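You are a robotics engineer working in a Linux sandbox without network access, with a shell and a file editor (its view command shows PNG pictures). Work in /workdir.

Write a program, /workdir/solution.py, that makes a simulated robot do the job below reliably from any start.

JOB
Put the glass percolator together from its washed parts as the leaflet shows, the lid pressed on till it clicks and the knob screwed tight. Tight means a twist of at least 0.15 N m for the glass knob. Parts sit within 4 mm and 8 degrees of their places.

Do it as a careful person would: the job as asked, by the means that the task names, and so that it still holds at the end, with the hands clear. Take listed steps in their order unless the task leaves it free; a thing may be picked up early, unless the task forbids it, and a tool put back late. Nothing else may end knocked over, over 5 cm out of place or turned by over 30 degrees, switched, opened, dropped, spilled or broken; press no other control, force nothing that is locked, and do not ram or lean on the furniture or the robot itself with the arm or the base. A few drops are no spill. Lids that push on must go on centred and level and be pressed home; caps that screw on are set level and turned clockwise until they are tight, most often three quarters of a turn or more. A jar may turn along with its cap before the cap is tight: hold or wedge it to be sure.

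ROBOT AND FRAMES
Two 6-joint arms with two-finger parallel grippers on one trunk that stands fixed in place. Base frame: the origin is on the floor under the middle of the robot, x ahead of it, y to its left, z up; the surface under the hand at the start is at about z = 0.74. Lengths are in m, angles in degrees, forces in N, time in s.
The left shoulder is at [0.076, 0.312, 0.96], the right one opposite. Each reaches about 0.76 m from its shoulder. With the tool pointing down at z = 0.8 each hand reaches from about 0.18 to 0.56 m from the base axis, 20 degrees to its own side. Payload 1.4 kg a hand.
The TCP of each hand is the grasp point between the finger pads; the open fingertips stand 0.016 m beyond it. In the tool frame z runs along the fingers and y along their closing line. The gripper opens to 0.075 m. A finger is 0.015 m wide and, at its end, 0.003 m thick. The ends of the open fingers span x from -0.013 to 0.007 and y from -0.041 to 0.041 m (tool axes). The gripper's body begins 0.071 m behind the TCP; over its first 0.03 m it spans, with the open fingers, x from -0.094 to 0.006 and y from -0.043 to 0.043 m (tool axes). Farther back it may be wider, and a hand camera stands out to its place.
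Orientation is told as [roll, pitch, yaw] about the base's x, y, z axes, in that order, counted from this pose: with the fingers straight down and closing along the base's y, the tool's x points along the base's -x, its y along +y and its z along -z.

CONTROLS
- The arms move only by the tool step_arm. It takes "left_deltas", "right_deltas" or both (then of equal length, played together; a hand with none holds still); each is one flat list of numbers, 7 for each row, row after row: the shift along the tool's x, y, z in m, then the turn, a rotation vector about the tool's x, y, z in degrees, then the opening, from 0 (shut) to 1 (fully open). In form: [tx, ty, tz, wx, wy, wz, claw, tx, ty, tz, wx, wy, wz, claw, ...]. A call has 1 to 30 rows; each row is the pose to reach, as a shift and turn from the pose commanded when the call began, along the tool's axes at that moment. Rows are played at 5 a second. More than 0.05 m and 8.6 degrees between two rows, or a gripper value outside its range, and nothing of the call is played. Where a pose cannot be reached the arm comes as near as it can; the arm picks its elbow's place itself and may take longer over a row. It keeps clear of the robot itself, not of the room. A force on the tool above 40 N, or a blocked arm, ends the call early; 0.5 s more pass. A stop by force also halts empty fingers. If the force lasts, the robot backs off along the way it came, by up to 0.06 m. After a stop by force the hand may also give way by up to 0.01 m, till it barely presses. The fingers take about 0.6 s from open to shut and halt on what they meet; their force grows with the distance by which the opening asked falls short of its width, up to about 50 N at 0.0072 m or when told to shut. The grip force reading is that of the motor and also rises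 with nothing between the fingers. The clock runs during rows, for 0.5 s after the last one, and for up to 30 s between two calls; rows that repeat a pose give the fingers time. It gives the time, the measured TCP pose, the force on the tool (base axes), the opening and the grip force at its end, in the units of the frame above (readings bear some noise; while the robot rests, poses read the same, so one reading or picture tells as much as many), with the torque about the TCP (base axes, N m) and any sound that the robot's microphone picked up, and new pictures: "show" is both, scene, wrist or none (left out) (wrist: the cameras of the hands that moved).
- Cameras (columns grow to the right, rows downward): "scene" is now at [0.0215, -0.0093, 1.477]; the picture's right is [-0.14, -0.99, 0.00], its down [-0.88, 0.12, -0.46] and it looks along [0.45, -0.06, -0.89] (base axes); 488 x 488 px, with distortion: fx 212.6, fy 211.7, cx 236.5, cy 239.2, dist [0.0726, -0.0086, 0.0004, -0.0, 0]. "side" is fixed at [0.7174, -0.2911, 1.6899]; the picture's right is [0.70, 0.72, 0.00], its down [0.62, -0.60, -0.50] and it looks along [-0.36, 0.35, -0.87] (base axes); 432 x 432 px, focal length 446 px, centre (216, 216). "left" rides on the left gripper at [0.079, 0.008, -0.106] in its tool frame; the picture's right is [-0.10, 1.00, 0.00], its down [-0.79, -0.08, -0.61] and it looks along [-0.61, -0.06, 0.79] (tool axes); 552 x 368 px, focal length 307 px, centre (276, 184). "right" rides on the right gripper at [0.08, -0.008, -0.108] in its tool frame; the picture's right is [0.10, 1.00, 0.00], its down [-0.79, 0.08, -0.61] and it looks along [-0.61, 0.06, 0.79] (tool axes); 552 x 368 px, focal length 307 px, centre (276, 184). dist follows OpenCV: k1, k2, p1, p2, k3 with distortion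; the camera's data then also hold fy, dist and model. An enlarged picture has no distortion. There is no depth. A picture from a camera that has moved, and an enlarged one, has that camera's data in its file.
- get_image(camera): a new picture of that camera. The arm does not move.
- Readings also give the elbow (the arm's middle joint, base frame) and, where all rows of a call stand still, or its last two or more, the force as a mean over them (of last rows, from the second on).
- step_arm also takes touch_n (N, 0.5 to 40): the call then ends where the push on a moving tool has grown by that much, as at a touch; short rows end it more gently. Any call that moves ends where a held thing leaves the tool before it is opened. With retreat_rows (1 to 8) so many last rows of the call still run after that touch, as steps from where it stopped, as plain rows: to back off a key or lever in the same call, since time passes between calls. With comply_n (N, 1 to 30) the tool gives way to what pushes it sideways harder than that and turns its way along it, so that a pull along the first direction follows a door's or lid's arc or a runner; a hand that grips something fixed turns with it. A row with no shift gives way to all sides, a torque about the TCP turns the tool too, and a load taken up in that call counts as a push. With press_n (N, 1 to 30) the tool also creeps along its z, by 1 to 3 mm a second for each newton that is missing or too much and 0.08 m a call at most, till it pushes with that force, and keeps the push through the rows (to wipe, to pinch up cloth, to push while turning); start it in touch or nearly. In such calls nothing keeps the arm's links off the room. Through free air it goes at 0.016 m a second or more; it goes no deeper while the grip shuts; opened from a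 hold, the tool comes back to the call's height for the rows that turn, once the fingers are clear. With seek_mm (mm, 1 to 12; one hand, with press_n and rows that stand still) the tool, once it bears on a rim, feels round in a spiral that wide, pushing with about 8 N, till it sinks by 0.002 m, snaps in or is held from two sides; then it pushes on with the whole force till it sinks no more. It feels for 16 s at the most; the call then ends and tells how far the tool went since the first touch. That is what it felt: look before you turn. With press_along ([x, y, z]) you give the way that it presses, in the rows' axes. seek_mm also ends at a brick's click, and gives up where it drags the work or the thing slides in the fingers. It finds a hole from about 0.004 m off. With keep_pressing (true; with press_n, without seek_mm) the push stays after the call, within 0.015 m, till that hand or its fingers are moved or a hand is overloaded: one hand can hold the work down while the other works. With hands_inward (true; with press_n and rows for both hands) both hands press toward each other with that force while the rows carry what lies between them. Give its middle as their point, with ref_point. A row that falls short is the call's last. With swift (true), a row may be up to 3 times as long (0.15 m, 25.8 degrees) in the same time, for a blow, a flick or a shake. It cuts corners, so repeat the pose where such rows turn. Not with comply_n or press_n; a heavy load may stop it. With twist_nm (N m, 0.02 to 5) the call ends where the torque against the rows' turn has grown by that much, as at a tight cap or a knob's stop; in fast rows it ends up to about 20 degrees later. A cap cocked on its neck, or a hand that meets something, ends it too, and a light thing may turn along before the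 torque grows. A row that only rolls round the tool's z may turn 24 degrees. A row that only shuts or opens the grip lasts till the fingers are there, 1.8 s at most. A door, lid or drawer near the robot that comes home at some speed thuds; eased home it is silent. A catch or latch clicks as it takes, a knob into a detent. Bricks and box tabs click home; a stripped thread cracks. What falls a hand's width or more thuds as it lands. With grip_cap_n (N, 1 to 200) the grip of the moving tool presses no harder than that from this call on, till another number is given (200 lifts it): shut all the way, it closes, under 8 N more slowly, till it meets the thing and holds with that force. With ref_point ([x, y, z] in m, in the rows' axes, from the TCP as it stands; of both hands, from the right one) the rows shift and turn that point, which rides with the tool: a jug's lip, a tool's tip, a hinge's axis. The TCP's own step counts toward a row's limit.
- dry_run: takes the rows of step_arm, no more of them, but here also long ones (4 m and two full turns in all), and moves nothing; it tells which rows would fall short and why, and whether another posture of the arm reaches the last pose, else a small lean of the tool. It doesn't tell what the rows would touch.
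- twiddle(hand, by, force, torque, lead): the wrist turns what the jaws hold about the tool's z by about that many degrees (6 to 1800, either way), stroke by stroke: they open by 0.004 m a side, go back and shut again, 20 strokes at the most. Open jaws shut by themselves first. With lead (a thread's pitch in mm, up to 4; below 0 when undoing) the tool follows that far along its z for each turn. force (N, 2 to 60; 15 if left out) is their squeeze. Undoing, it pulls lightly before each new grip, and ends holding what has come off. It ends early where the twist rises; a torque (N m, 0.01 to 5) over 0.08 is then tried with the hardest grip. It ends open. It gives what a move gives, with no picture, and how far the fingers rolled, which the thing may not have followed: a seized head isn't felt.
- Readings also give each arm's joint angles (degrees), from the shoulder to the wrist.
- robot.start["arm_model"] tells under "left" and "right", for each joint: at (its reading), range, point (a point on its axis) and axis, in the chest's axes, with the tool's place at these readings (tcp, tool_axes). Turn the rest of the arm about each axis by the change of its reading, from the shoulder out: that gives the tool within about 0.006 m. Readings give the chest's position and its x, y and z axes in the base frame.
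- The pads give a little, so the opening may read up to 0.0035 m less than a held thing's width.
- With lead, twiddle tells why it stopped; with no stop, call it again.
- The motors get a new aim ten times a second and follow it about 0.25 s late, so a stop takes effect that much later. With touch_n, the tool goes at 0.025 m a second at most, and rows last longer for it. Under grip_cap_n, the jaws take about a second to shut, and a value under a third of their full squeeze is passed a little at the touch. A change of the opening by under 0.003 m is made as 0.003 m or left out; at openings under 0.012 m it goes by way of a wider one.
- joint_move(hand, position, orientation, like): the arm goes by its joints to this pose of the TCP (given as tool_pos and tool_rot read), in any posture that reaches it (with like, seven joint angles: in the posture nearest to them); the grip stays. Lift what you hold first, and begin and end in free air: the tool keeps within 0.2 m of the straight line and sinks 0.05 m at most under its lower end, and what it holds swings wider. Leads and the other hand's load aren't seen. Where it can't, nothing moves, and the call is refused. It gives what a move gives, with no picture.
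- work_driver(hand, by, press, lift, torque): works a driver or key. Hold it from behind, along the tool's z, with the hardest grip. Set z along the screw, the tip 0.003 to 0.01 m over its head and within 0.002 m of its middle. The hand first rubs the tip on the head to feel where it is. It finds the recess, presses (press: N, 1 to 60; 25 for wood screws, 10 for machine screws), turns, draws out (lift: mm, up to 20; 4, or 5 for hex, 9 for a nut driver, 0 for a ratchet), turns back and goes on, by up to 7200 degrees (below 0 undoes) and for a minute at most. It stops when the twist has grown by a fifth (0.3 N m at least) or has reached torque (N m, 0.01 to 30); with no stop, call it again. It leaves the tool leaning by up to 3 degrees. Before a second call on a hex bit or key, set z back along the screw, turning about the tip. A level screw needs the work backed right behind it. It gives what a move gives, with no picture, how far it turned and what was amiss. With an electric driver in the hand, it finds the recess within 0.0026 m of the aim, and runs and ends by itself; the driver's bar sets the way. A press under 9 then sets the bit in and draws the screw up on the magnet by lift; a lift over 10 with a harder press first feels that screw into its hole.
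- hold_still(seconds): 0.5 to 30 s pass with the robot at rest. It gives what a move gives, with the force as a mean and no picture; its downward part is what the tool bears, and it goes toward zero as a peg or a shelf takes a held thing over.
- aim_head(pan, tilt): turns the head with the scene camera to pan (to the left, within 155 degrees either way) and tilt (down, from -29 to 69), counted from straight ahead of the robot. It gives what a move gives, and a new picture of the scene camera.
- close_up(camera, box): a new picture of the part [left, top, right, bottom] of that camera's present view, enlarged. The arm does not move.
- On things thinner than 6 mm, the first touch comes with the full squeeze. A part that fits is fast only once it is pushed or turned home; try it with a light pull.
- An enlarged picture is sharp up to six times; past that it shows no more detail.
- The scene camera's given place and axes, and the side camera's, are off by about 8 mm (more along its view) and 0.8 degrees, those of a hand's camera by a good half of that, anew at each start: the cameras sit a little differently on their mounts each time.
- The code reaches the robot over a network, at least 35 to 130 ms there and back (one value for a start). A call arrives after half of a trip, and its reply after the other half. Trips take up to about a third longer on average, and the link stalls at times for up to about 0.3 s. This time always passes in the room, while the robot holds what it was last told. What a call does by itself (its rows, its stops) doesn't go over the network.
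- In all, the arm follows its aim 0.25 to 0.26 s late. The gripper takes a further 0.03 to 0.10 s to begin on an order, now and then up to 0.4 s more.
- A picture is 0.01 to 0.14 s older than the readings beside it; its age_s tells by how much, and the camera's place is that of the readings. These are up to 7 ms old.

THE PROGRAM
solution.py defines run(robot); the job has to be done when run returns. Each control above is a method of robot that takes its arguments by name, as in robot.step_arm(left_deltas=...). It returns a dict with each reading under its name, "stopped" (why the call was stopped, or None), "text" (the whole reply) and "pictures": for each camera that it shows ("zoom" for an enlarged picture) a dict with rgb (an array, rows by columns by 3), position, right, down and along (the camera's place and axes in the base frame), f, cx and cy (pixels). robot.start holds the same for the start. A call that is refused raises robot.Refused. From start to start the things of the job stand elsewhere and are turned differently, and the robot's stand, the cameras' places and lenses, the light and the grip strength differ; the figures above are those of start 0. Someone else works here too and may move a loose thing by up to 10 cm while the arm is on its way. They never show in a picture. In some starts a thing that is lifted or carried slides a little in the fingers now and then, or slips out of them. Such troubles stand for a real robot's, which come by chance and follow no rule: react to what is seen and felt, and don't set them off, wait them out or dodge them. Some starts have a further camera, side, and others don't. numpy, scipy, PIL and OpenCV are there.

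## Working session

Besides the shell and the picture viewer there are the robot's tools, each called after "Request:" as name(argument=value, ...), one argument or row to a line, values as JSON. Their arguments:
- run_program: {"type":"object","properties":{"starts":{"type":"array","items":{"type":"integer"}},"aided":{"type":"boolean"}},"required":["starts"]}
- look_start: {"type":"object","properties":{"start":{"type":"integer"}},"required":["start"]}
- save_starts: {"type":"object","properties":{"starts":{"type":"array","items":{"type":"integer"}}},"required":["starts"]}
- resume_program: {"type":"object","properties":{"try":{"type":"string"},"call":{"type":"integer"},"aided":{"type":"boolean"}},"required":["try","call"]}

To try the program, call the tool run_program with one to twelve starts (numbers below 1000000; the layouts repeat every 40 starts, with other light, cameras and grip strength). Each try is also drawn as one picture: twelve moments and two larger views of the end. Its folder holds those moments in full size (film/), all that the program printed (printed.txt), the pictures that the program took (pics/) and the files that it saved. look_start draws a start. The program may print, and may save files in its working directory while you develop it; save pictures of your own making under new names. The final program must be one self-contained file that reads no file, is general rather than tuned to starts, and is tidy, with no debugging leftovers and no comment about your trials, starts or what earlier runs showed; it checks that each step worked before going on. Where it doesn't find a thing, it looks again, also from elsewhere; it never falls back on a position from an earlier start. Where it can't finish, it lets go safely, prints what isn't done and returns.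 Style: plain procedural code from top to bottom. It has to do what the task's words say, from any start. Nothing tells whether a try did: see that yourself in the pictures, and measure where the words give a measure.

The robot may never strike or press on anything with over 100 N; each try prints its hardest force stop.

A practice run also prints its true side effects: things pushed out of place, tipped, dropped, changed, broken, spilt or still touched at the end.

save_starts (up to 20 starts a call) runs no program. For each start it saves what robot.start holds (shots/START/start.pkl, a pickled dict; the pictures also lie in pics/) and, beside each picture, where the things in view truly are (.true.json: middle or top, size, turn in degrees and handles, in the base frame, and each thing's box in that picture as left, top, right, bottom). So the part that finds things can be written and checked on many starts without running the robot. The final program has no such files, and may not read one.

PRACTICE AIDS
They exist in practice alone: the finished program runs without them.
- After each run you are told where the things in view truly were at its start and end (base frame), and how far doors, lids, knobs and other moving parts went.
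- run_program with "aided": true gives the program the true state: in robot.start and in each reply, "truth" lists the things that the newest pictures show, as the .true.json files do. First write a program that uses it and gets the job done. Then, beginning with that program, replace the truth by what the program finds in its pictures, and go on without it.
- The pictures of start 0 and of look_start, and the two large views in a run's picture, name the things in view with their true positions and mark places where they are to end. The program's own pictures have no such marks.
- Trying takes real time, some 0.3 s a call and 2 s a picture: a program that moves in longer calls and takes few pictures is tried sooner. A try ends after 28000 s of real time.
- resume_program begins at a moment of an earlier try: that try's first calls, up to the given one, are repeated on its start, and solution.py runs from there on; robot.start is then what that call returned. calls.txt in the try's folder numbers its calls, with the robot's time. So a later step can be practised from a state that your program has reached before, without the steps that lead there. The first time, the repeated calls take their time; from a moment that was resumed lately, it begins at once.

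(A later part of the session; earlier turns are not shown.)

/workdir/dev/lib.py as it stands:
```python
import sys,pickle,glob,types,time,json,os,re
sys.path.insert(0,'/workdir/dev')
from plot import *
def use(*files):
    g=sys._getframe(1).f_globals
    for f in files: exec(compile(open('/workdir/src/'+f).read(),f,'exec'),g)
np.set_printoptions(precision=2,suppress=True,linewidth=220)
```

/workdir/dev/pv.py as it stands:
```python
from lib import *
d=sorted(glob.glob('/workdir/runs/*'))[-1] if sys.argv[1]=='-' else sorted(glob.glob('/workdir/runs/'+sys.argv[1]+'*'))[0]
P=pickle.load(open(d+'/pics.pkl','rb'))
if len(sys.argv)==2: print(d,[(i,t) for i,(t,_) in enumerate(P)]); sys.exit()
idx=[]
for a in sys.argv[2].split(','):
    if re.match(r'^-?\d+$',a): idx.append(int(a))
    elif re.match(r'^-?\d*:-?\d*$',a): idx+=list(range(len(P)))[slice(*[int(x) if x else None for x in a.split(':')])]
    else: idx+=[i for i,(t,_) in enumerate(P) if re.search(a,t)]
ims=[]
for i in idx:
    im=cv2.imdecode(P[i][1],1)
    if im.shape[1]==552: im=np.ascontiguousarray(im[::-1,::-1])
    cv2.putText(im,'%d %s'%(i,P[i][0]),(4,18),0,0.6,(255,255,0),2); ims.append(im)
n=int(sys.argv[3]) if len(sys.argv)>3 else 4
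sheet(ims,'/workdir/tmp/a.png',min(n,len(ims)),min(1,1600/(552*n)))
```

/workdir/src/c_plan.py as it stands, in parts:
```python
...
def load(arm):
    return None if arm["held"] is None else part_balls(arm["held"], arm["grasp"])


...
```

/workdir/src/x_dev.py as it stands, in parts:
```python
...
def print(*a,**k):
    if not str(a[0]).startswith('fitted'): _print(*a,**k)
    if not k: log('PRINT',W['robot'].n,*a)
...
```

Request:
run_program(
  starts=[40,43,44,47,49,51,53,54],
  aided=true,
)

```text
start 40: the program ran to its end; ended at 1153 s after 748 calls; force stops 0; side effects: none; picture: runs/058_start40/film.png
truly, at the start (base frame, m): percolator pot middle [0.388, 0.02, 0.806], turned 166.0 degrees; pump stem middle [0.416, 0.143, 0.811], turned 78.0 degrees; basket spring middle [0.271, 0.243, 0.749], turned -130.0 degrees; brass collar middle [0.175, 0.295, 0.744], turned 72.0 degrees; coffee basket middle [0.529, -0.203, 0.758], turned -54.0 degrees; mesh filter middle [0.402, -0.297, 0.75], turned -68.0 degrees; spreader plate middle [0.553, 0.316, 0.748], turned 95.0 degrees; sealing ring middle [0.348, 0.277, 0.762], turned -120.0 degrees; pot lid middle [0.304, -0.232, 0.756], turned -94.0 degrees; glass knob middle [0.291, -0.362, 0.754], turned 110.0 degrees; draining board middle [0.373, 0.32, 0.75], turned -120.0 degrees
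truly, at the end (base frame, m): percolator pot middle [0.388, 0.019, 0.806], turned 164.0 degrees; pump stem middle [0.399, 0.015, 0.815], turned 74.0 degrees; basket spring middle [0.399, 0.016, 0.811], turned -158.0 degrees; brass collar middle [0.399, 0.015, 0.824], turned 49.0 degrees; coffee basket middle [0.399, 0.015, 0.847], turned -23.0 degrees; mesh filter middle [0.399, 0.016, 0.841], turned -12.0 degrees; spreader plate middle [0.399, 0.015, 0.872], turned 49.0 degrees; sealing ring middle [0.4, 0.015, 0.885], turned -173.0 degrees; pot lid middle [0.401, 0.016, 0.881], turned -112.0 degrees; glass knob middle [0.401, 0.016, 0.901], turned -171.0 degrees; draining board middle [0.377, 0.32, 0.75], turned -119.0 degrees
brass collar: the brass collar is not where it was
brass collar: the brass collar is not where it was
The percolator is put together.
END 1636s [('stem', 4, 0), ('spring', 62, 0), ('collar', 80, 0), ('basket', 89, 0), ('filter', 91, 0), ('plate', 125, 0), ('lid', 125, 0), ('ring', 143, 0), ('knob', 147, 0)]

start 43: the program ran to its end; ended at 924 s after 616 calls; force stops 0; side effects: none; picture: runs/058_start43/film.png
truly, at the start (base frame, m): percolator pot middle [0.345, -0.108, 0.806], turned -61.0 degrees; pump stem middle [0.548, 0.309, 0.811], turned -114.0 degrees; basket spring middle [0.418, 0.291, 0.749], turned -108.0 degrees; brass collar middle [0.338, 0.378, 0.744], turned 102.0 degrees; coffee basket middle [0.504, -0.213, 0.758], turned -22.0 degrees; mesh filter middle [0.587, 0.078, 0.75], turned 167.0 degrees; spreader plate middle [0.269, 0.098, 0.748], turned -81.0 degrees; sealing ring middle [0.475, 0.118, 0.762], turned -59.0 degrees; pot lid middle [0.579, -0.358, 0.756], turned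 129.0 degrees; glass knob middle [0.585, -0.21, 0.754], turned -136.0 degrees; draining board middle [0.449, 0.16, 0.75], turned -59.0 degrees
truly, at the end (base frame, m): percolator pot middle [0.343, -0.109, 0.806], turned -62.0 degrees; pump stem middle [0.335, -0.097, 0.815], turned -176.0 degrees; basket spring middle [0.335, -0.097, 0.811], turned -165.0 degrees; brass collar middle [0.335, -0.098, 0.824], turned 13.0 degrees; coffee basket middle [0.335, -0.097, 0.847], turned 3.0 degrees; mesh filter middle [0.335, -0.097, 0.841], turned 135.0 degrees; spreader plate middle [0.335, -0.097, 0.872], turned -109.0 degrees; sealing ring middle [0.336, -0.098, 0.885], turned -137.0 degrees; pot lid middle [0.337, -0.098, 0.881], turned 162.0 degrees; glass knob middle [0.337, -0.098, 0.901], turned -127.0 degrees
The percolator is put together.
END 1425s [('stem', 4, 0), ('spring', 62, 0), ('collar', 80, 0), ('basket', 89, 0), ('filter', 91, 0), ('plate', 125, 0), ('lid', 125, 0), ('ring', 143, 0), ('knob', 147, 0)]

start 44: the program ran to its end; ended at 893 s after 644 calls; force stops 0; side effects: none; picture: runs/058_start44/film.png
truly, at the start (base frame, m): percolator pot middle [0.404, -0.108, 0.806], turned 115.0 degrees; pump stem middle [0.501, 0.248, 0.811], turned -145.0 degrees; basket spring middle [0.477, 0.184, 0.749], turned 28.0 degrees; brass collar middle [0.614, 0.113, 0.744], turned -98.0 degrees; coffee basket middle [0.461, -0.354, 0.758], turned -25.0 degrees; mesh filter middle [0.58, -0.495, 0.75], turned 136.0 degrees; spreader plate middle [0.544, 0.011, 0.748], turned 111.0 degrees; sealing ring middle [0.332, 0.061, 0.762], turned -88.0 degrees; pot lid middle [0.575, -0.229, 0.756], turned 69.0 degrees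; glass knob middle [0.381, -0.474, 0.754], turned -82.0 degrees; draining board middle [0.33, 0.111, 0.75], turned -88.0 degrees
truly, at the end (base frame, m): percolator pot middle [0.402, -0.108, 0.806], turned 113.0 degrees; pump stem middle [0.407, -0.12, 0.815], turned 170.0 degrees; basket spring middle [0.406, -0.119, 0.811], turned -10.0 degrees; brass collar middle [0.407, -0.12, 0.824], turned -132.0 degrees; coffee basket middle [0.406, -0.12, 0.847], turned 7.0 degrees; mesh filter middle [0.406, -0.119, 0.841], turned 166.0 degrees; spreader plate middle [0.407, -0.12, 0.872], turned 91.0 degrees; sealing ring middle [0.407, -0.12, 0.885], turned -89.0 degrees; pot lid middle [0.407, -0.119, 0.881], turned 78.0 degrees; glass knob middle [0.407, -0.119, 0.901], turned -47.0 degrees
The percolator is put together.
END 1456s [('stem', 4, 0), ('spring', 62, 0), ('collar', 80, 0), ('basket', 89, 0), ('filter', 91, 0), ('plate', 125, 0), ('lid', 125, 0), ('ring', 143, 0), ('knob', 147, 0)]

start 47: the program ran to its end; ended at 932 s after 695 calls; force stops 0; side effects: none; picture: runs/058_start47/film.png
truly, at the start (base frame, m): percolator pot middle [0.423, -0.08, 0.806], turned -91.0 degrees; pump stem middle [0.282, -0.124, 0.811], turned -168.0 degrees; basket spring middle [0.289, 0.15, 0.749], turned 12.0 degrees; brass collar middle [0.517, 0.204, 0.744], turned -1.0 degrees; coffee basket middle [0.529, -0.003, 0.758], turned 154.0 degrees; mesh filter middle [0.543, -0.374, 0.75], turned 1.0 degrees; spreader plate middle [0.279, -0.02, 0.748], turned -54.0 degrees; sealing ring middle [0.412, 0.101, 0.762], turned -77.0 degrees; pot lid middle [0.385, -0.306, 0.756], turned -178.0 degrees; glass knob middle [0.585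, -0.241, 0.754], turned -122.0 degrees; draining board middle [0.4, 0.15, 0.75], turned -77.0 degrees
truly, at the end (base frame, m): percolator pot middle [0.422, -0.081, 0.806], turned -92.0 degrees; pump stem middle [0.422, -0.068, 0.815], turned 172.0 degrees; basket spring middle [0.421, -0.068, 0.811], turned 10.0 degrees; brass collar middle [0.422, -0.069, 0.824], turned -88.0 degrees; coffee basket middle [0.421, -0.068, 0.847], turned 142.0 degrees; mesh filter middle [0.421, -0.069, 0.841], turned 35.0 degrees; spreader plate middle [0.421, -0.068, 0.872], turned -90.0 degrees; sealing ring middle [0.423, -0.068, 0.885], turned -84.0 degrees; pot lid middle [0.423, -0.068, 0.881], turned -155.0 degrees; glass knob middle [0.423, -0.068, 0.901], turned -117.0 degrees
coffee basket: the coffee basket is not where it was
mesh filter: the right arm stopped: stopped in row 6 (right hand): the held thing left the tool; the commanded pose is now the measured one
The percolator is put together.
END 1436s [('stem', 4, 0), ('spring', 62, 0), ('collar', 80, 0), ('basket', 89, 0), ('filter', 91, 0), ('plate', 125, 0), ('lid', 125, 0), ('ring', 143, 0), ('knob', 147, 0)]

start 49: the program ran to its end; ended at 901 s after 643 calls; force stops 0; side effects: none; picture: runs/058_start49/film.png
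truly, at the start (base frame, m): percolator pot middle [0.405, 0.044, 0.806], turned 110.0 degrees; pump stem middle [0.551, 0.446, 0.811], turned 37.0 degrees; basket spring middle [0.525, 0.285, 0.749], turned -32.0 degrees; brass collar middle [0.507, 0.186, 0.744], turned -110.0 degrees; coffee basket middle [0.59, -0.172, 0.758], turned 92.0 degrees; mesh filter middle [0.457, -0.356, 0.75], turned -76.0 degrees; spreader plate middle [0.459, 0.271, 0.748], turned -102.0 degrees; sealing ring middle [0.302, 0.234, 0.762], turned -122.0 degrees; pot lid middle [0.311, -0.166, 0.756], turned 162.0 degrees; glass knob middle [0.542, 0.002, 0.754], turned 85.0 degrees; draining board middle [0.328, 0.276, 0.75], turned -122.0 degrees
truly, at the end (base frame, m): percolator pot middle [0.405, 0.043, 0.806], turned 107.0 degrees; pump stem middle [0.408, 0.031, 0.815], turned -36.0 degrees; basket spring middle [0.407, 0.032, 0.811], turned -104.0 degrees; brass collar middle [0.407, 0.031, 0.824], turned -167.0 degrees; coffee basket middle [0.407, 0.031, 0.847], turned 103.0 degrees; mesh filter middle [0.407, 0.031, 0.841], turned -47.0 degrees; spreader plate middle [0.408, 0.032, 0.872], turned -137.0 degrees; sealing ring middle [0.409, 0.032, 0.885], turned 86.0 degrees; pot lid middle [0.409, 0.031, 0.881], turned 169.0 degrees; glass knob middle [0.409, 0.031, 0.901], turned 84.0 degrees; draining board middle [0.333, 0.275, 0.75], turned -120.0 degrees
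The percolator is put together.
END 1440s [('stem', 4, 0), ('spring', 62, 0), ('collar', 80, 0), ('basket', 89, 0), ('filter', 91, 0), ('plate', 125, 0), ('lid', 125, 0), ('ring', 143, 0), ('knob', 147, 0)]

start 51: the program ran to its end; ended at 1067 s after 767 calls; force stops 0; side effects: none; picture: runs/058_start51/film.png
truly, at the start (base frame, m): percolator pot middle [0.408, 0.129, 0.806], turned -36.0 degrees; pump stem middle [0.598, 0.121, 0.811], turned 73.0 degrees; basket spring middle [0.378, 0.336, 0.761], turned 53.0 degrees; brass collar middle [0.563, 0.461, 0.744], turned 107.0 degrees; coffee basket middle [0.426, -0.259, 0.758], turned -5.0 degrees; mesh filter middle [0.574, -0.167, 0.75], turned 102.0 degrees; spreader plate middle [0.545, 0.274, 0.748], turned -166.0 degrees; sealing ring middle [0.374, 0.287, 0.762], turned -128.0 degrees; pot lid middle [0.483, -0.055, 0.756], turned -20.0 degrees; glass knob middle [0.49, -0.337, 0.754], turned 145.0 degrees; draining board middle [0.405, 0.327, 0.75], turned -128.0 degrees
truly, at the end (base frame, m): percolator pot middle [0.406, 0.129, 0.806], turned -37.0 degrees; pump stem middle [0.394, 0.136, 0.815], turned 63.0 degrees; basket spring middle [0.394, 0.137, 0.811], turned -40.0 degrees; brass collar middle [0.394, 0.137, 0.824], turned 63.0 degrees; coffee basket middle [0.394, 0.137, 0.847], turned 39.0 degrees; mesh filter middle [0.394, 0.137, 0.841], turned 138.0 degrees; spreader plate middle [0.395, 0.137, 0.872], turned 170.0 degrees; sealing ring middle [0.395, 0.137, 0.885], turned -135.0 degrees; pot lid middle [0.395, 0.137, 0.881], turned -18.0 degrees; glass knob middle [0.395, 0.137, 0.901], turned 168.0 degrees; draining board middle [0.405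, 0.327, 0.75], turned -128.0 degrees
sealing ring: the sealing ring does not go on
The percolator is put together.
END 1675s [('stem', 4, 0), ('spring', 62, 0), ('collar', 80, 0), ('basket', 89, 0), ('filter', 91, 0), ('plate', 125, 0), ('lid', 125, 0), ('ring', 143, 0), ('knob', 147, 0)]

start 53: the program ran to its end; ended at 1101 s after 816 calls; force stops 0; side effects: none; picture: runs/058_start53/film.png
truly, at the start (base frame, m): percolator pot middle [0.481, -0.051, 0.806], turned 31.0 degrees; pump stem middle [0.494, 0.257, 0.811], turned 156.0 degrees; basket spring middle [0.361, 0.082, 0.749], turned -98.0 degrees; brass collar middle [0.508, 0.115, 0.744], turned 17.0 degrees; coffee basket middle [0.386, -0.563, 0.758], turned -139.0 degrees; mesh filter middle [0.404, -0.362, 0.75], turned -146.0 degrees; spreader plate middle [0.601, 0.127, 0.748], turned 130.0 degrees; sealing ring middle [0.345, 0.148, 0.762], turned -107.0 degrees; pot lid middle [0.402, -0.233, 0.756], turned 163.0 degrees; glass knob middle [0.387, -0.447, 0.754], turned -163.0 degrees; draining board middle [0.36, 0.196, 0.75], turned -107.0 degrees
truly, at the end (base frame, m): percolator pot middle [0.48, -0.054, 0.806], turned 24.0 degrees; pump stem middle [0.467, -0.059, 0.815], turned 114.0 degrees; basket spring middle [0.466, -0.059, 0.811], turned -165.0 degrees; brass collar middle [0.467, -0.059, 0.824], turned -10.0 degrees; coffee basket middle [0.466, -0.059, 0.847], turned -75.0 degrees; mesh filter middle [0.466, -0.06, 0.841], turned -111.0 degrees; spreader plate middle [0.466, -0.059, 0.872], turned 149.0 degrees; sealing ring middle [0.468, -0.06, 0.885], turned -84.0 degrees; pot lid middle [0.468, -0.06, 0.881], turned 163.0 degrees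; glass knob middle [0.468, -0.06, 0.901], turned -137.0 degrees
spreader plate: the spreader plate is not where it was
The percolator is put together.
END 1594s [('stem', 4, 0), ('spring', 62, 0), ('collar', 80, 0), ('basket', 89, 0), ('filter', 91, 0), ('plate', 125, 0), ('lid', 125, 0), ('ring', 143, 0), ('knob', 147, 0)]

start 54: the program ran to its end; ended at 1154 s after 844 calls; force stops 0; side effects: none; picture: runs/058_start54/film.png
truly, at the start (base frame, m): percolator pot middle [0.407, 0.022, 0.806], turned -86.0 degrees; pump stem middle [0.223, 0.155, 0.811], turned -68.0 degrees; basket spring middle [0.452, 0.353, 0.749], turned -128.0 degrees; brass collar middle [0.4, 0.464, 0.744], turned -113.0 degrees; coffee basket middle [0.285, -0.029, 0.758], turned 59.0 degrees; mesh filter middle [0.528, -0.136, 0.75], turned 55.0 degrees; spreader plate middle [0.431, 0.175, 0.748], turned 100.0 degrees; sealing ring middle [0.328, 0.2, 0.762], turned -88.0 degrees; pot lid middle [0.261, -0.224, 0.756], turned -89.0 degrees; glass knob middle [0.268, -0.339, 0.754], turned -37.0 degrees; draining board middle [0.326, 0.25, 0.75], turned -88.0 degrees
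truly, at the end (base frame, m): percolator pot middle [0.406, 0.022, 0.806], turned -88.0 degrees; pump stem middle [0.404, 0.035, 0.815], turned -95.0 degrees; basket spring middle [0.404, 0.035, 0.811], turned 137.0 degrees; brass collar middle [0.404, 0.035, 0.824], turned 135.0 degrees; coffee basket middle [0.404, 0.034, 0.847], turned 89.0 degrees; mesh filter middle [0.404, 0.034, 0.841], turned 106.0 degrees; spreader plate middle [0.404, 0.035, 0.872], turned 74.0 degrees; sealing ring middle [0.405, 0.035, 0.885], turned -114.0 degrees; pot lid middle [0.405, 0.035, 0.881], turned -56.0 degrees; glass knob middle [0.405, 0.035, 0.901], turned -5.0 degrees; draining board middle [0.326, 0.251, 0.75], turned -88.0 degrees
glass knob: the glass knob is not where it was
The percolator is put together.
END 1694s [('stem', 4, 0), ('spring', 62, 0), ('collar', 80, 0), ('basket', 89, 0), ('filter', 91, 0), ('plate', 125, 0), ('lid', 125, 0), ('ring', 143, 0), ('knob', 147, 0)]
```

```bash
cd /workdir; for s in 40 43 44 47 49 51 53 54; do echo == $s; grep -E "twist" runs/058_start$s/log.txt | grep -v "force=16" | sed 's/true-pot.*F//' | awk '{printf "%s %s | ", $6, $(NF-2)$(NF-1)$NF}' | sed 's/extra=//g'; echo; grep -E "MOVED|!!" runs/058_start$s/log.txt | grep -v snap | cut -c1-170; done; grep -n -B12 -A12 "does not go on" runs/058_start51/log.txt | cut -c1-190;  grep -n -B4 -A6 "not where it was" runs/058_start40/log.txt | cut -c1-230
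```

```text
== 40
0.17 [-154.0,-99.0,164.0] | 0.18 [-159.0,-102.0,164.0] | 0.17 [-163.0,-105.0,164.0] | 0.23 [-167.0,-108.0,164.0] | 0.26 [-171.0,-112.0,164.0] | 
  MOVED 413 draining board [0.373, 0.32, 0.75] [0.377, 0.32, 0.75] -120.0 -119.0 0
== 43
0.19 [-119.0,169.0,-61.0] | 0.2 [-123.0,166.0,-61.0] | 0.24 [-127.0,163.0,-61.0] | 
== 44
0.21 [-37.0,84.0,113.0] | 0.21 [-42.0,82.0,113.0] | 0.24 [-46.0,78.0,113.0] | 
== 47
0.2 [-108.0,-148.0,-92.0] | 0.25 [-112.0,-151.0,-92.0] | 0.27 [-116.0,-154.0,-92.0] | 
  !! 225 stopped in row 6 (right hand): the held thing left the tool; the commanded pose is now the measured one []
== 49
0.17 [97.0,180.0,108.0] | 0.2 [93.0,177.0,108.0] | 0.21 [89.0,173.0,108.0] | 0.23 [85.0,169.0,108.0] | 
  MOVED 342 draining board [0.328, 0.276, 0.75] [0.333, 0.275, 0.75] -122.0 -120.0 0
== 51
0.18 [177.0,-11.0,-37.0] | 0.22 [173.0,-14.0,-37.0] | 0.24 [168.0,-17.0,-37.0] | 
== 53
0.16 [-118.0,179.0,29.0] | 0.17 [-123.0,176.0,28.0] | 0.19 [-128.0,172.0,27.0] | 0.21 [-132.0,168.0,26.0] | 0.23 [-137.0,164.0,24.0] | 
== 54
0.22 [4.0,-49.0,-88.0] | 0.24 [0.0,-52.0,-88.0] | 0.26 [-4.0,-55.0,-88.0] | 
196-  400 line ring step=[-0.31  1.28  0.03] miss=2.35 q=[ 24.     7.77 109.49  35.31  77.1    1.7 ]
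197-   look sealing ring s0.85 d [ 0.02 -0.02 -0.04] tilt [1.76 3.77]
198-   look pot lid s0.66 d [-0.56 -1.02 -0.36] tilt [0.2  0.06]
199-  412 line ring step=[0.24 1.33 0.14] miss=1.8 q=[ 23.63   7.77 109.5   35.21  77.08   1.7 ]
200-   look sealing ring s0.85 d [ 0.   -0.01 -0.  ] tilt [1.86 3.69]
201-   look pot lid s0.64 d [ 0.11  0.41 -0.24] tilt [0.21 0.02]
202-  415 line ring step=[-0.09  1.35  0.05] miss=0.67 q=[ 23.91   7.79 109.51  35.32  77.1    1.7 ]
203-   look sealing ring s0.85 d [-0.    0.   -0.01] tilt [1.76 3.71]
204-   look pot lid s0.65 d [0.29 0.19 0.21] tilt [ 0.17 -0.04]
205-  420 line ring step=[0.01 1.36 0.06] miss=0.27 q=[ 23.81   7.76 109.48  35.31  77.19   1.7 ]
206-  423 entered ring ok=0.0 true-pot [-0.45  1.06] z 163 tilt 4 | bel [ -0.4   -0.5  164.47] F [-0.  0. -1.]
207-  424 lowered ring  true-pot [-0.45  1.06] z 163 tilt 4 | bel [ -0.4   -0.5  164.47] F [-0.  0. -1.]
208:PRINT 424 sealing ring: the sealing ring does not go on
209-  425 trouble ring  true-pot [-0.45  1.06] z 163 tilt 4 | bel [ -0.4   -0.5  164.47] F [-0.  0. -1.]
210-survey {'pot': [-3.0, -7.0, 0.0], 'knob': [-3.0, 2.0, 0.0]}
211-   look sealing ring s0.87 d [ 0.02 -0.01 -0.11] tilt [0.81 4.38]
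212-   look pot lid s0.69 d [-1.23  0.29  0.79] tilt [0.14 0.01]
213-   look sealing ring s0.86 d [-0.04  0.02  0.03] tilt [1.61 3.66]
214-   look pot lid s0.66 d [ 0.59 -0.57 -0.12] tilt [ 0.15 -0.03]
215-  446 line ring step=[ 0.03  1.15 -0.05] miss=0.2 q=[ 24.04   7.9  109.57  35.28  77.48   1.2 ]
216-  449 entered ring ok=1.0 true-pot [-0.45  1.06] z 162 tilt 4 | bel [ -0.82   0.49 164.  ] F [ 0. -0. -0.]
217-  450 lowered ring  true-pot [-0.45  1.06] z 162 tilt 4 | bel [ -0.82   0.49 164.  ] F [ 0. -0. -0.]
218-  453 released ring  true-pot [-0.45  1.06] z 143 tilt 0 F [-2.  1. -1.]
219-   look pot lid s0.68 d [-0.04  0.31  0.28] tilt [0.3  0.03]
220-   look pot lid s0.66 d [0.08 0.56 0.11] tilt [ 0.26 -0.25]
47-STATE 109 brass collar
48-  109 route collar cost=13.96 left=0.0 yaw=64.63 pitch=-46.0 goal=[  0.34   0.18   0.74  59.74 -46.  ]
49-   look brass collar s0.33 d [  1.93 -36.6   37.07] tilt [-0.17 -0.83]
50-  tipped brass collar s0.27 at [323.22 255.02 747.18] axis [-0.93  0.36 -0.13]
51:PRINT 112 brass collar: the brass collar is not where it was
52-  113 trouble collar  true-pot [-224.45  277.85] z 0 tilt 0 F [-0. -0.  0.]
53-survey {'lid': [1.0, -13.0, 0.0], 'knob': [1.0, -17.0, 0.0], 'filter': [6.0, -16.0, 0.0], 'plate': [12.0, 10.0, 0.0], 'ring': [3.0, 7.0, 0.0], 'pot': [5.0, -5.0, 0.0], 'basket': [10.0, -12.0, 0.0], 'collar': [181.0, -55.0, 0.0]
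54-  126 route collar cost=4.21 left=1.0 yaw=-86.41 pitch=-22.0 goal=0.0
55-   look brass collar s0.18 d [-7.33 16.62 -8.33] tilt [0.58 3.67]
56-  tipped brass collar s0.40 at [343.53 248.69 736.47] axis [-0.82 -0.57 -0.06]
57:PRINT 130 brass collar: the brass collar is not where it was
58-  131 trouble collar  true-pot [-224.45  277.85] z 0 tilt 0 F [ 0.  0. -1.]
59-survey {'pot': [6.0, -5.0, 0.0], 'lid': [1.0, -13.0, 0.0], 'knob': [1.0, -17.0, 0.0], 'filter': [6.0, -16.0, 0.0], 'plate': [12.0, 10.0, 0.0], 'ring': [3.0, 7.0, 0.0], 'basket': [10.0, -12.0, 0.0]}
60-  hand view 149 [0.37 0.19 1.04]
61-  hand view 156 [ 0.38 -0.18  1.04]
62-  hand view 162 [0.18 0.16 1.06]
63-  162 route collar cost=5.8 left=1.0 yaw=-2.63 pitch=28.0 goal=[  0.34   0.18   0.74 -23.2   28.  ]
```

Request:
run_program(
  starts=[56,57,58,61,64,67,82,86],
  aided=true,
)

```text
start 56: the program ran to its end; ended at 1006 s after 727 calls; force stops 0; side effects: none; picture: runs/059_start56/film.png
truly, at the start (base frame, m): percolator pot middle [0.489, -0.069, 0.806], turned -59.0 degrees; pump stem middle [0.266, -0.022, 0.811], turned -109.0 degrees; basket spring middle [0.431, 0.169, 0.749], turned 117.0 degrees; brass collar middle [0.255, 0.122, 0.744], turned 14.0 degrees; coffee basket middle [0.491, -0.515, 0.758], turned 68.0 degrees; mesh filter middle [0.448, -0.304, 0.75], turned 113.0 degrees; spreader plate middle [0.508, 0.232, 0.748], turned -104.0 degrees; sealing ring middle [0.375, 0.084, 0.762], turned -90.0 degrees; pot lid middle [0.301, -0.123, 0.756], turned -93.0 degrees; glass knob middle [0.259, -0.305, 0.754], turned 146.0 degrees; draining board middle [0.374, 0.134, 0.75], turned -90.0 degrees
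truly, at the end (base frame, m): percolator pot middle [0.488, -0.07, 0.806], turned -60.0 degrees; pump stem middle [0.48, -0.058, 0.815], turned -132.0 degrees; basket spring middle [0.48, -0.058, 0.811], turned 79.0 degrees; brass collar middle [0.48, -0.058, 0.824], turned -51.0 degrees; coffee basket middle [0.48, -0.058, 0.847], turned 124.0 degrees; mesh filter middle [0.481, -0.058, 0.841], turned 143.0 degrees; spreader plate middle [0.48, -0.058, 0.872], turned -136.0 degrees; sealing ring middle [0.481, -0.058, 0.885], turned -88.0 degrees; pot lid middle [0.482, -0.058, 0.881], turned -145.0 degrees; glass knob middle [0.482, -0.058, 0.901], turned -116.0 degrees
The percolator is put together.
END 1375s [('stem', 4, 0), ('spring', 62, 0), ('collar', 80, 0), ('basket', 89, 0), ('filter', 91, 0), ('plate', 125, 0), ('lid', 125, 0), ('ring', 143, 0), ('knob', 147, 0)]

start 57: the program ran to its end; ended at 1064 s after 704 calls; force stops 0; side effects: none; picture: runs/059_start57/film.png
truly, at the start (base frame, m): percolator pot middle [0.316, 0.055, 0.806], turned 141.0 degrees; pump stem middle [0.442, 0.449, 0.811], turned 177.0 degrees; basket spring middle [0.376, 0.363, 0.749], turned 7.0 degrees; brass collar middle [0.492, 0.051, 0.744], turned -88.0 degrees; coffee basket middle [0.553, -0.319, 0.758], turned 163.0 degrees; mesh filter middle [0.335, -0.106, 0.75], turned -6.0 degrees; spreader plate middle [0.227, 0.256, 0.748], turned -129.0 degrees; sealing ring middle [0.32, 0.27, 0.762], turned -90.0 degrees; pot lid middle [0.457, -0.183, 0.756], turned 66.0 degrees; glass knob middle [0.201, -0.226, 0.754], turned -152.0 degrees; draining board middle [0.32, 0.32, 0.75], turned -90.0 degrees; leaflet middle [0.678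, 0.111, 0.873], turned -93.0 degrees
truly, at the end (base frame, m): percolator pot middle [0.317, 0.056, 0.806], turned 139.0 degrees; pump stem middle [0.325, 0.048, 0.815], turned 112.0 degrees; brass collar middle [0.326, 0.047, 0.824], turned -104.0 degrees; coffee basket middle [0.325, 0.048, 0.847], turned -142.0 degrees; mesh filter middle [0.325, 0.048, 0.841], turned -12.0 degrees; spreader plate middle [0.325, 0.047, 0.872], turned -152.0 degrees; sealing ring middle [0.327, 0.048, 0.885], turned -148.0 degrees; pot lid middle [0.327, 0.048, 0.881], turned 92.0 degrees; glass knob middle [0.327, 0.048, 0.901], turned -154.0 degrees; draining board middle [0.32, 0.321, 0.75], turned -90.0 degrees
The percolator is put together.
END 1424s [('stem', 4, 0), ('spring', 62, 0), ('collar', 80, 0), ('basket', 89, 0), ('filter', 91, 0), ('plate', 125, 0), ('lid', 125, 0), ('ring', 143, 0), ('knob', 147, 0)]

start 58: the program ran to its end; ended at 1008 s after 706 calls; force stops 0; side effects: none; picture: runs/059_start58/film.png
truly, at the start (base frame, m): percolator pot middle [0.303, 0.082, 0.806], turned -93.0 degrees; pump stem middle [0.466, 0.077, 0.811], turned -1.0 degrees; basket spring middle [0.405, 0.157, 0.749], turned 36.0 degrees; brass collar middle [0.572, 0.223, 0.744], turned -113.0 degrees; coffee basket middle [0.533, -0.135, 0.758], turned 74.0 degrees; mesh filter middle [0.297, -0.344, 0.75], turned -70.0 degrees; spreader plate middle [0.579, 0.128, 0.748], turned 129.0 degrees; sealing ring middle [0.427, 0.321, 0.762], turned -97.0 degrees; pot lid middle [0.41, -0.105, 0.756], turned -41.0 degrees; glass knob middle [0.515, -0.22, 0.754], turned -106.0 degrees; draining board middle [0.432, 0.37, 0.75], turned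 -97.0 degrees
truly, at the end (base frame, m): percolator pot middle [0.302, 0.08, 0.806], turned -94.0 degrees; pump stem middle [0.302, 0.093, 0.815], turned -13.0 degrees; basket spring middle [0.301, 0.093, 0.811], turned -14.0 degrees; brass collar middle [0.301, 0.093, 0.824], turned 166.0 degrees; coffee basket middle [0.301, 0.093, 0.847], turned 112.0 degrees; mesh filter middle [0.302, 0.093, 0.841], turned 75.0 degrees; spreader plate middle [0.302, 0.093, 0.872], turned 105.0 degrees; sealing ring middle [0.303, 0.093, 0.885], turned -141.0 degrees; pot lid middle [0.303, 0.093, 0.881], turned -22.0 degrees; glass knob middle [0.303, 0.093, 0.901], turned -75.0 degrees; draining board middle [0.432, 0.37, 0.75], turned -97.0 degrees
The percolator is put together.
END 1338s [('stem', 4, 0), ('spring', 62, 0), ('collar', 80, 0), ('basket', 89, 0), ('filter', 91, 0), ('plate', 125, 0), ('lid', 125, 0), ('ring', 143, 0), ('knob', 147, 0)]

start 61: the program ran to its end; ended at 1071 s after 744 calls; force stops 0; side effects: none; picture: runs/059_start61/film.png
truly, at the start (base frame, m): percolator pot middle [0.431, -0.065, 0.806], turned -90.0 degrees; pump stem middle [0.58, 0.03, 0.811], turned 170.0 degrees; basket spring middle [0.392, 0.251, 0.749], turned -151.0 degrees; brass collar middle [0.447, 0.058, 0.744], turned -111.0 degrees; coffee basket middle [0.545, -0.134, 0.758], turned -82.0 degrees; mesh filter middle [0.385, -0.374, 0.75], turned 68.0 degrees; spreader plate middle [0.28, 0.143, 0.748], turned 89.0 degrees; sealing ring middle [0.376, 0.105, 0.762], turned -89.0 degrees; pot lid middle [0.302, -0.193, 0.756], turned 112.0 degrees; glass knob middle [0.449, -0.22, 0.754], turned 12.0 degrees; draining board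 middle [0.375, 0.155, 0.75], turned -89.0 degrees
truly, at the end (base frame, m): percolator pot middle [0.431, -0.061, 0.806], turned -91.0 degrees; pump stem middle [0.43, -0.049, 0.815], turned -178.0 degrees; brass collar middle [0.429, -0.049, 0.824], turned -17.0 degrees; coffee basket middle [0.429, -0.049, 0.847], turned -83.0 degrees; mesh filter middle [0.43, -0.048, 0.841], turned 114.0 degrees; spreader plate middle [0.429, -0.049, 0.872], turned 58.0 degrees; sealing ring middle [0.431, -0.048, 0.885], turned -121.0 degrees; pot lid middle [0.431, -0.048, 0.881], turned 120.0 degrees; glass knob middle [0.431, -0.048, 0.901], turned 7.0 degrees
mesh filter: the mesh filter is not where it was
The percolator is put together.
END 1449s [('stem', 4, 0), ('spring', 62, 0), ('collar', 80, 0), ('basket', 89, 0), ('filter', 91, 0), ('plate', 125, 0), ('lid', 125, 0), ('ring', 143, 0), ('knob', 147, 0)]

start 64: the program ran to its end; ended at 921 s after 653 calls; force stops 0; side effects: none; picture: runs/059_start64/film.png
truly, at the start (base frame, m): percolator pot middle [0.443, -0.134, 0.806], turned -126.0 degrees; pump stem middle [0.221, -0.207, 0.811], turned -96.0 degrees; basket spring middle [0.263, 0.159, 0.749], turned 28.0 degrees; brass collar middle [0.505, 0.151, 0.744], turned 0.0 degrees; coffee basket middle [0.494, -0.313, 0.758], turned -106.0 degrees; mesh filter middle [0.447, -0.457, 0.75], turned -61.0 degrees; spreader plate middle [0.254, -0.114, 0.748], turned 116.0 degrees; sealing ring middle [0.399, 0.034, 0.762], turned -58.0 degrees; pot lid middle [0.278, -0.424, 0.756], turned 0.0 degrees; glass knob middle [0.295, -0.59, 0.754], turned -154.0 degrees; draining board middle [0.372, 0.077, 0.75], turned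 -58.0 degrees; leaflet middle [0.675, -0.096, 0.873], turned -87.0 degrees
truly, at the end (base frame, m): percolator pot middle [0.441, -0.131, 0.806], turned -132.0 degrees; pump stem middle [0.449, -0.121, 0.815], turned -35.0 degrees; basket spring middle [0.449, -0.121, 0.811], turned -21.0 degrees; coffee basket middle [0.448, -0.121, 0.847], turned -85.0 degrees; mesh filter middle [0.449, -0.121, 0.841], turned -4.0 degrees; spreader plate middle [0.449, -0.122, 0.872], turned 61.0 degrees; sealing ring middle [0.451, -0.122, 0.885], turned -109.0 degrees; pot lid middle [0.45, -0.122, 0.881], turned 68.0 degrees; glass knob middle [0.45, -0.122, 0.901], turned -105.0 degrees
The percolator is put together.
END 1288s [('stem', 4, 0), ('spring', 62, 0), ('collar', 80, 0), ('basket', 89, 0), ('filter', 91, 0), ('plate', 125, 0), ('lid', 125, 0), ('ring', 143, 0), ('knob', 147, 0)]

start 67: the program ran to its end; ended at 1033 s after 738 calls; force stops 0; side effects: none; picture: runs/059_start67/film.png
truly, at the start (base frame, m): percolator pot middle [0.457, -0.092, 0.806], turned 71.0 degrees; pump stem middle [0.541, 0.138, 0.811], turned 39.0 degrees; basket spring middle [0.288, 0.221, 0.749], turned 45.0 degrees; brass collar middle [0.304, 0.271, 0.744], turned -120.0 degrees; coffee basket middle [0.444, 0.095, 0.758], turned 26.0 degrees; mesh filter middle [0.541, -0.329, 0.75], turned -62.0 degrees; spreader plate middle [0.545, 0.264, 0.748], turned 32.0 degrees; sealing ring middle [0.41, 0.198, 0.762], turned -98.0 degrees; pot lid middle [0.309, -0.227, 0.756], turned 99.0 degrees; glass knob middle [0.282, -0.345, 0.754], turned -54.0 degrees; draining board middle [0.417, 0.248, 0.75], turned -98.0 degrees
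truly, at the end (base frame, m): percolator pot middle [0.456, -0.093, 0.806], turned 69.0 degrees; pump stem middle [0.452, -0.106, 0.815], turned 8.0 degrees; basket spring middle [0.451, -0.106, 0.811], turned 51.0 degrees; brass collar middle [0.452, -0.106, 0.824], turned -113.0 degrees; coffee basket middle [0.451, -0.106, 0.847], turned 6.0 degrees; mesh filter middle [0.451, -0.107, 0.841], turned -20.0 degrees; spreader plate middle [0.452, -0.107, 0.872], turned -9.0 degrees; sealing ring middle [0.452, -0.105, 0.885], turned -152.0 degrees; pot lid middle [0.452, -0.105, 0.881], turned 69.0 degrees; glass knob middle [0.452, -0.105, 0.901], turned 37.0 degrees
The percolator is put together.
END 1303s [('stem', 4, 0), ('spring', 62, 0), ('collar', 80, 0), ('basket', 89, 0), ('filter', 91, 0), ('plate', 125, 0), ('lid', 125, 0), ('ring', 143, 0), ('knob', 147, 0)]

start 82: the program ran to its end; ended at 1142 s after 811 calls; force stops 0; side effects: none; picture: runs/059_start82/film.png
truly, at the start (base frame, m): percolator pot middle [0.441, 0.005, 0.806], turned -177.0 degrees; pump stem middle [0.599, 0.111, 0.811], turned 129.0 degrees; basket spring middle [0.598, 0.196, 0.749], turned -179.0 degrees; brass collar middle [0.437, 0.299, 0.744], turned -133.0 degrees; coffee basket middle [0.446, -0.116, 0.758], turned -59.0 degrees; mesh filter middle [0.439, -0.337, 0.75], turned 116.0 degrees; spreader plate middle [0.679, -0.063, 0.748], turned -91.0 degrees; sealing ring middle [0.416, 0.118, 0.762], turned -64.0 degrees; pot lid middle [0.512, -0.232, 0.756], turned 98.0 degrees; glass knob middle [0.535, -0.418, 0.754], turned -93.0 degrees; draining board middle [0.394, 0.163, 0.75], turned -64.0 degrees
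truly, at the end (base frame, m): percolator pot middle [0.441, 0.005, 0.806], turned -179.0 degrees; pump stem middle [0.453, 0.004, 0.815], turned 113.0 degrees; brass collar middle [0.452, 0.004, 0.824], turned -142.0 degrees; coffee basket middle [0.452, 0.004, 0.847], turned -53.0 degrees; mesh filter middle [0.451, 0.003, 0.841], turned 140.0 degrees; spreader plate middle [0.453, 0.004, 0.872], turned -77.0 degrees; sealing ring middle [0.453, 0.005, 0.885], turned 22.0 degrees; pot lid middle [0.454, 0.005, 0.881], turned 113.0 degrees; glass knob middle [0.454, 0.005, 0.901], turned -66.0 degrees
The percolator is put together.
END 1505s [('stem', 4, 0), ('spring', 62, 0), ('collar', 80, 0), ('basket', 89, 0), ('filter', 91, 0), ('plate', 125, 0), ('lid', 125, 0), ('ring', 143, 0), ('knob', 147, 0)]

start 86: the program ran to its end; ended at 1312 s after 760 calls; force stops 0; side effects: none; picture: runs/059_start86/film.png
truly, at the start (base frame, m): percolator pot middle [0.453, -0.078, 0.806], turned -92.0 degrees; pump stem middle [0.518, 0.212, 0.811], turned 28.0 degrees; basket spring middle [0.415, 0.059, 0.749], turned 65.0 degrees; brass collar middle [0.338, 0.013, 0.744], turned 108.0 degrees; coffee basket middle [0.526, -0.306, 0.758], turned 104.0 degrees; mesh filter middle [0.346, -0.068, 0.75], turned 76.0 degrees; spreader plate middle [0.617, 0.183, 0.748], turned -94.0 degrees; sealing ring middle [0.319, 0.24, 0.762], turned -106.0 degrees; pot lid middle [0.384, -0.275, 0.756], turned -2.0 degrees; glass knob middle [0.547, -0.087, 0.754], turned 44.0 degrees; draining board middle [0.333, 0.288, 0.75], turned -106.0 degrees
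truly, at the end (base frame, m): percolator pot middle [0.453, -0.078, 0.806], turned -91.0 degrees; pump stem middle [0.452, -0.065, 0.815], turned 8.0 degrees; basket spring middle [0.452, -0.065, 0.811], turned 20.0 degrees; brass collar middle [0.452, -0.065, 0.824], turned 149.0 degrees; coffee basket middle [0.452, -0.065, 0.847], turned 136.0 degrees; mesh filter middle [0.452, -0.065, 0.841], turned -6.0 degrees; spreader plate middle [0.453, -0.065, 0.872], turned -125.0 degrees; sealing ring middle [-0.875, 1.473, 0.002], turned 42.0 degrees; pot lid middle [0.453, -0.065, 0.881], turned 23.0 degrees; glass knob middle [0.547, -0.087, 0.754], turned 44.0 degrees; draining board middle [0.333, 0.287, 0.75], turned -106.0 degrees
sealing ring: the sealing ring is not to be seen in the fingers
sealing ring: the left arm stopped: stopped in row 11 (left hand): the held thing left the tool; the commanded pose is now the measured one
sealing ring: the sealing ring is nowhere to be seen
sealing ring: the sealing ring is nowhere to be seen
sealing ring: the sealing ring is nowhere to be seen
sealing ring: the sealing ring is nowhere to be seen
sealing ring: the sealing ring is nowhere to be seen
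sealing ring: the sealing ring is nowhere to be seen
giving up: the sealing ring could not be fitted
not done: sealing ring, glass knob
END 1091s [('stem', 4, 0), ('spring', 62, 0), ('collar', 80, 0), ('basket', 89, 0), ('filter', 91, 0), ('plate', 125, 0), ('lid', 125, 0), ('ring', -740, 180), ('knob', 0, 0)]
```

```bash
cd /workdir; sed -n '/STATE .* sealing ring/,$p' runs/059_start86/log.txt | cut -c1-200 | head -40; n=$(grep -m1 "STATE .* sealing ring" runs/059_start86/log.txt | awk '{print $2}'); awk -v n=$n '$1>=n && $1<=n+75' runs/059_start86/moves.txt | grep -v creep | sed 's/sag.*//; s/aim \[[^]]*\]//' | cut -c1-200; python3 dev/pv.py 059_start86 'sealing' 4
```

```text
STATE 362 sealing ring
  362 route ring cost=2.49 left=1.0 yaw=-25.32 pitch=-10.0 goal=[  0.34   0.15   0.74 -28.19 -10.  ]
   look sealing ring s0.87 d [ 5.44 -0.72 -0.6 ] tilt [ 0.21 -0.12]
   look sealing ring s0.90 d [0.14 0.6  0.29] tilt [ 0.32 -0.17]
   look sealing ring s0.88 d [-0.24 -1.24 -0.37] tilt [ 0.32 -0.17]
   look sealing ring s0.12 d [-1.07 -2.62  5.86] tilt [ 1.66 -0.83]
   look sealing ring s0.25 d [ 2.1  -5.35 10.42] tilt [-1.87 -4.54]
PRINT 388 sealing ring: the sealing ring is not to be seen in the fingers
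  389 trouble ring  true-pot [-132.21  302.2 ] z 60 tilt 28 | bel [-137.79  307.71   63.28] F [-1. -0. -1.]
  !! 391 stopped in row 11 (left hand): the held thing left the tool; the commanded pose is now the measured one ['heard: thud, thud']
PRINT 391 sealing ring: the left arm stopped: stopped in row 11 (left hand): the held thing left the tool; the commanded pose is now the measured one
  392 trouble ring  true-pot [-507.21  418.2 ] z -732 tilt 87 F [ 0.  0. -2.]
survey {'pot': [16.0, 9.0, 0.0], 'knob': [-59.0, 93.0, 0.0]}
  hand view 408 [0.47 0.12 1.04]
  hand view 415 [ 0.43 -0.22  1.04]
  hand view 421 [0.18 0.17 1.06]
  hand view 425 [0.18 0.45 1.06]
  hand view 430 [ 0.18 -0.17  1.06]
  hand view 434 [ 0.18 -0.45  1.06]
  hand view 439 [0.32 0.17 1.04]
  hand view 443 [0.32 0.45 1.04]
  hand view 448 [ 0.33 -0.17  1.04]
  hand view 452 [ 0.33 -0.45  1.04]
PRINT 452 sealing ring: the sealing ring is nowhere to be seen
  453 trouble ring  true-pot [-1328.21  1539.2 ] z -740 tilt 180 F [-2.  1. -1.]
survey {'pot': [16.0, 9.0, 0.0], 'knob': [-61.0, 93.0, 0.0]}
  hand view 469 [0.47 0.12 1.04]
  hand view 476 [ 0.43 -0.22  1.04]
  hand view 482 [0.18 0.16 1.06]
  hand view 486 [0.18 0.45 1.06]
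  hand view 491 [ 0.18 -0.17  1.06]
  hand view 495 [ 0.18 -0.45  1.06]
  hand view 500 [0.32 0.17 1.04]
  hand view 504 [0.32 0.45 1.04]
  hand view 509 [ 0.33 -0.17  1.04]
  hand view 513 [ 0.33 -0.45  1.04]
PRINT 513 sealing ring: the sealing ring is nowhere to be seen
  514 trouble ring  true-pot [-1328.21  1539.2 ] z -740 tilt 180 F [ 0. -1. -1.]
survey {'pot': [16.0, 9.0, 0.0], 'knob': [-61.0, 94.0, 0.0]}
  hand view 530 [0.47 0.12 1.04]
364 r park>travel>travel>glide n39  q [-80.78  -5.66 106.83  77.28  90.98  -5.5 ] tcp [ 110.4 -496.2  989.5] F [ 1.  0. -1.] 
365 l pick>travel>travel>glide n30  q [ 18.61   8.   135.61  24.31  88.59  -8.3 ] tcp [314.6 236.9 813.3] F [-0. -0. -1.] 
367 l pick>pick>reach>glide n8  q [ 18.06  14.3  136.59  16.99  88.53  -8.81] tcp [319.8 237.3 785. ] F [ 1. -0. -0.] 
369 l pick>pick>reach>glide n6  q [ 18.29  17.11 137.78  12.68  88.61  -8.7 ] tcp [319.8 236.5 770. ] F [-1.  0. -1.] 
383 l pick>pick>grip>set_gap n3  q [ 18.33  16.79 137.71  12.72  88.48  -8.7 ] tcp [321.1 235.5 771.5] F [ 1. -1. -1.] 
384 l advance>pick>pick>grip n3  q [ 18.32  16.79 137.7   12.71  88.49  -8.7 ] tcp [321.2 235.5 771.5] F [ 0. -0.  0.] 
385 l pick>rise>reach>glide n6  q [ 18.4   13.46 136.57  16.8   88.6   -8.7 ] tcp [322.6 234.9 788.5] F [-0.  1.  0.] 
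386 l pick>pick>reach>glide n6  q [ 18.4    8.35 134.24  24.5   88.6   -8.8 ] tcp [320.8 235.4 817. ] F [-1. -0. -1.] 
390 l finish_step>back_off>back_off>glide n16  q [ 18.34  -3.4  116.52  54.12  88.57  -8.89] tcp [319.1 235.5 936.3] F [ 1. -0. -1.] 
391 l park>travel>travel>glide n30  q [-14.53  -6.03 115.11  61.55  89.62  -7.1 ] tcp [297.6 373.9 954.1] F [ 0.  0. -2.] 
393 l park>travel>travel>glide n21  q [-77.43  -9.99 110.7   76.19  90.53  -4.21] tcp [112.2 492.9 991.3] F [-1. -0. -0.] 
405 l hand_views>travel>travel>glide n58  q [ 38.05  50.61  34.79  70.59  90.71 -38.9 ] tcp [507.6  18.2 967.3] F [-2.  2. -1.] 
410 l park>travel>travel>glide n58  q [-77.9  -10.18 110.3   76.57  90.4   -4.5 ] tcp [110.8 493.1 993.6] F [-1. -1.  0.] 
412 r hand_views>travel>travel>glide n47  q [ 23.29  26.11  77.24  55.34  89.2  -39.2 ] tcp [ 490.5 -141.7  960.1] F [ 0.  0. -1.] 
417 r park>travel>travel>glide n47  q [-80.53  -5.6  106.76  77.37  91.63  -5.11] tcp [ 109.7 -496.3  989.7] F [-0. -1.  0.] 
418 l hand_views>travel>travel>glide n27  q [ 33.5    6.56 111.84  72.7   81.79  31.  ] tcp [222.1 161.4 936.3] F [-1. -0. -0.] 
422 l hand_views>travel>travel>glide n18  q [-28.31   3.65 113.96  72.93  97.22 -29.2 ] tcp [224.3 439.2 940.2] F [-1. -1. -1.] 
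426 l park>travel>travel>glide n23  q [-77.72  -9.72 110.27  76.5   90.42  -4.71] tcp [111.3 493.7 992.3] F [ 0. -1. -1.] 
427 r hand_views>travel>travel>glide n27  q [ 29.62   4.52 112.47  74.44  81.79  29.2 ] tcp [ 227.8 -159.9  941.2] F [ 0. -1. -0.] 
431 r hand_views>travel>travel>glide n18  q [-32.64   5.3  112.21  74.31  97.73 -30.91] tcp [ 226.6 -439.1  940.1] F [ 1. -0. -0.] 
435 r park>travel>travel>glide n23  q [-80.7   -7.22 107.05  77.38  90.6   -5.  ] tcp [ 111.7 -493.6  993.6] F [ 0.  1. -1.] 
436 l hand_views>travel>travel>glide n30  q [23.12 27.57 78.52 70.94 89.49 21.4 ] tcp [399.1 157.9 940.8] F [-2.  0. -1.] 
```

```bash
cd /workdir; cat dev/pv.py; python3 - <<'E'
import pickle
P=pickle.load(open('/workdir/runs/059_start86/pics.pkl','rb'))
print([(i,p[0]) for i,p in enumerate(P) if 'sealing' in p[0]][:10])
E
```

```text
from lib import *
d=sorted(glob.glob('/workdir/runs/*'))[-1] if sys.argv[1]=='-' else sorted(glob.glob('/workdir/runs/'+sys.argv[1]+'*'))[0]
P=pickle.load(open(d+'/pics.pkl','rb'))
if len(sys.argv)==2: print(d,[(i,t) for i,(t,_) in enumerate(P)]); sys.exit()
idx=[]
for a in sys.argv[2].split(','):
    if re.match(r'^-?\d+$',a): idx.append(int(a))
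    elif re.match(r'^-?\d*:-?\d*$',a): idx+=list(range(len(P)))[slice(*[int(x) if x else None for x in a.split(':')])]
    else: idx+=[i for i,(t,_) in enumerate(P) if re.search(a,t)]
ims=[]
for i in idx:
    im=cv2.imdecode(P[i][1],1)
    if im.shape[1]==552: im=np.ascontiguousarray(im[::-1,::-1])
    cv2.putText(im,'%d %s'%(i,P[i][0]),(4,18),0,0.6,(255,255,0),2); ims.append(im)
n=int(sys.argv[3]) if len(sys.argv)>3 else 4
sheet(ims,'/workdir/tmp/a.png',min(n,len(ims)),min(1,1600/(552*n)))
[(129, 'sealing ring 0.87'), (130, 'sealing ring 0.90'), (131, 'sealing ring 0.88'), (132, 'sealing ring 0.12'), (133, 'sealing ring 0.25'), (134, 'trouble sealing ring'), (135, 'trouble sealing ring'), (136, 'trouble sealing ring'), (137, 'trouble sealing ring'), (138, 'trouble sealing ring')]
```

```bash
cd /workdir; python3 dev/pv.py 059_start86 129:136 4
```

```text
(no output)
```

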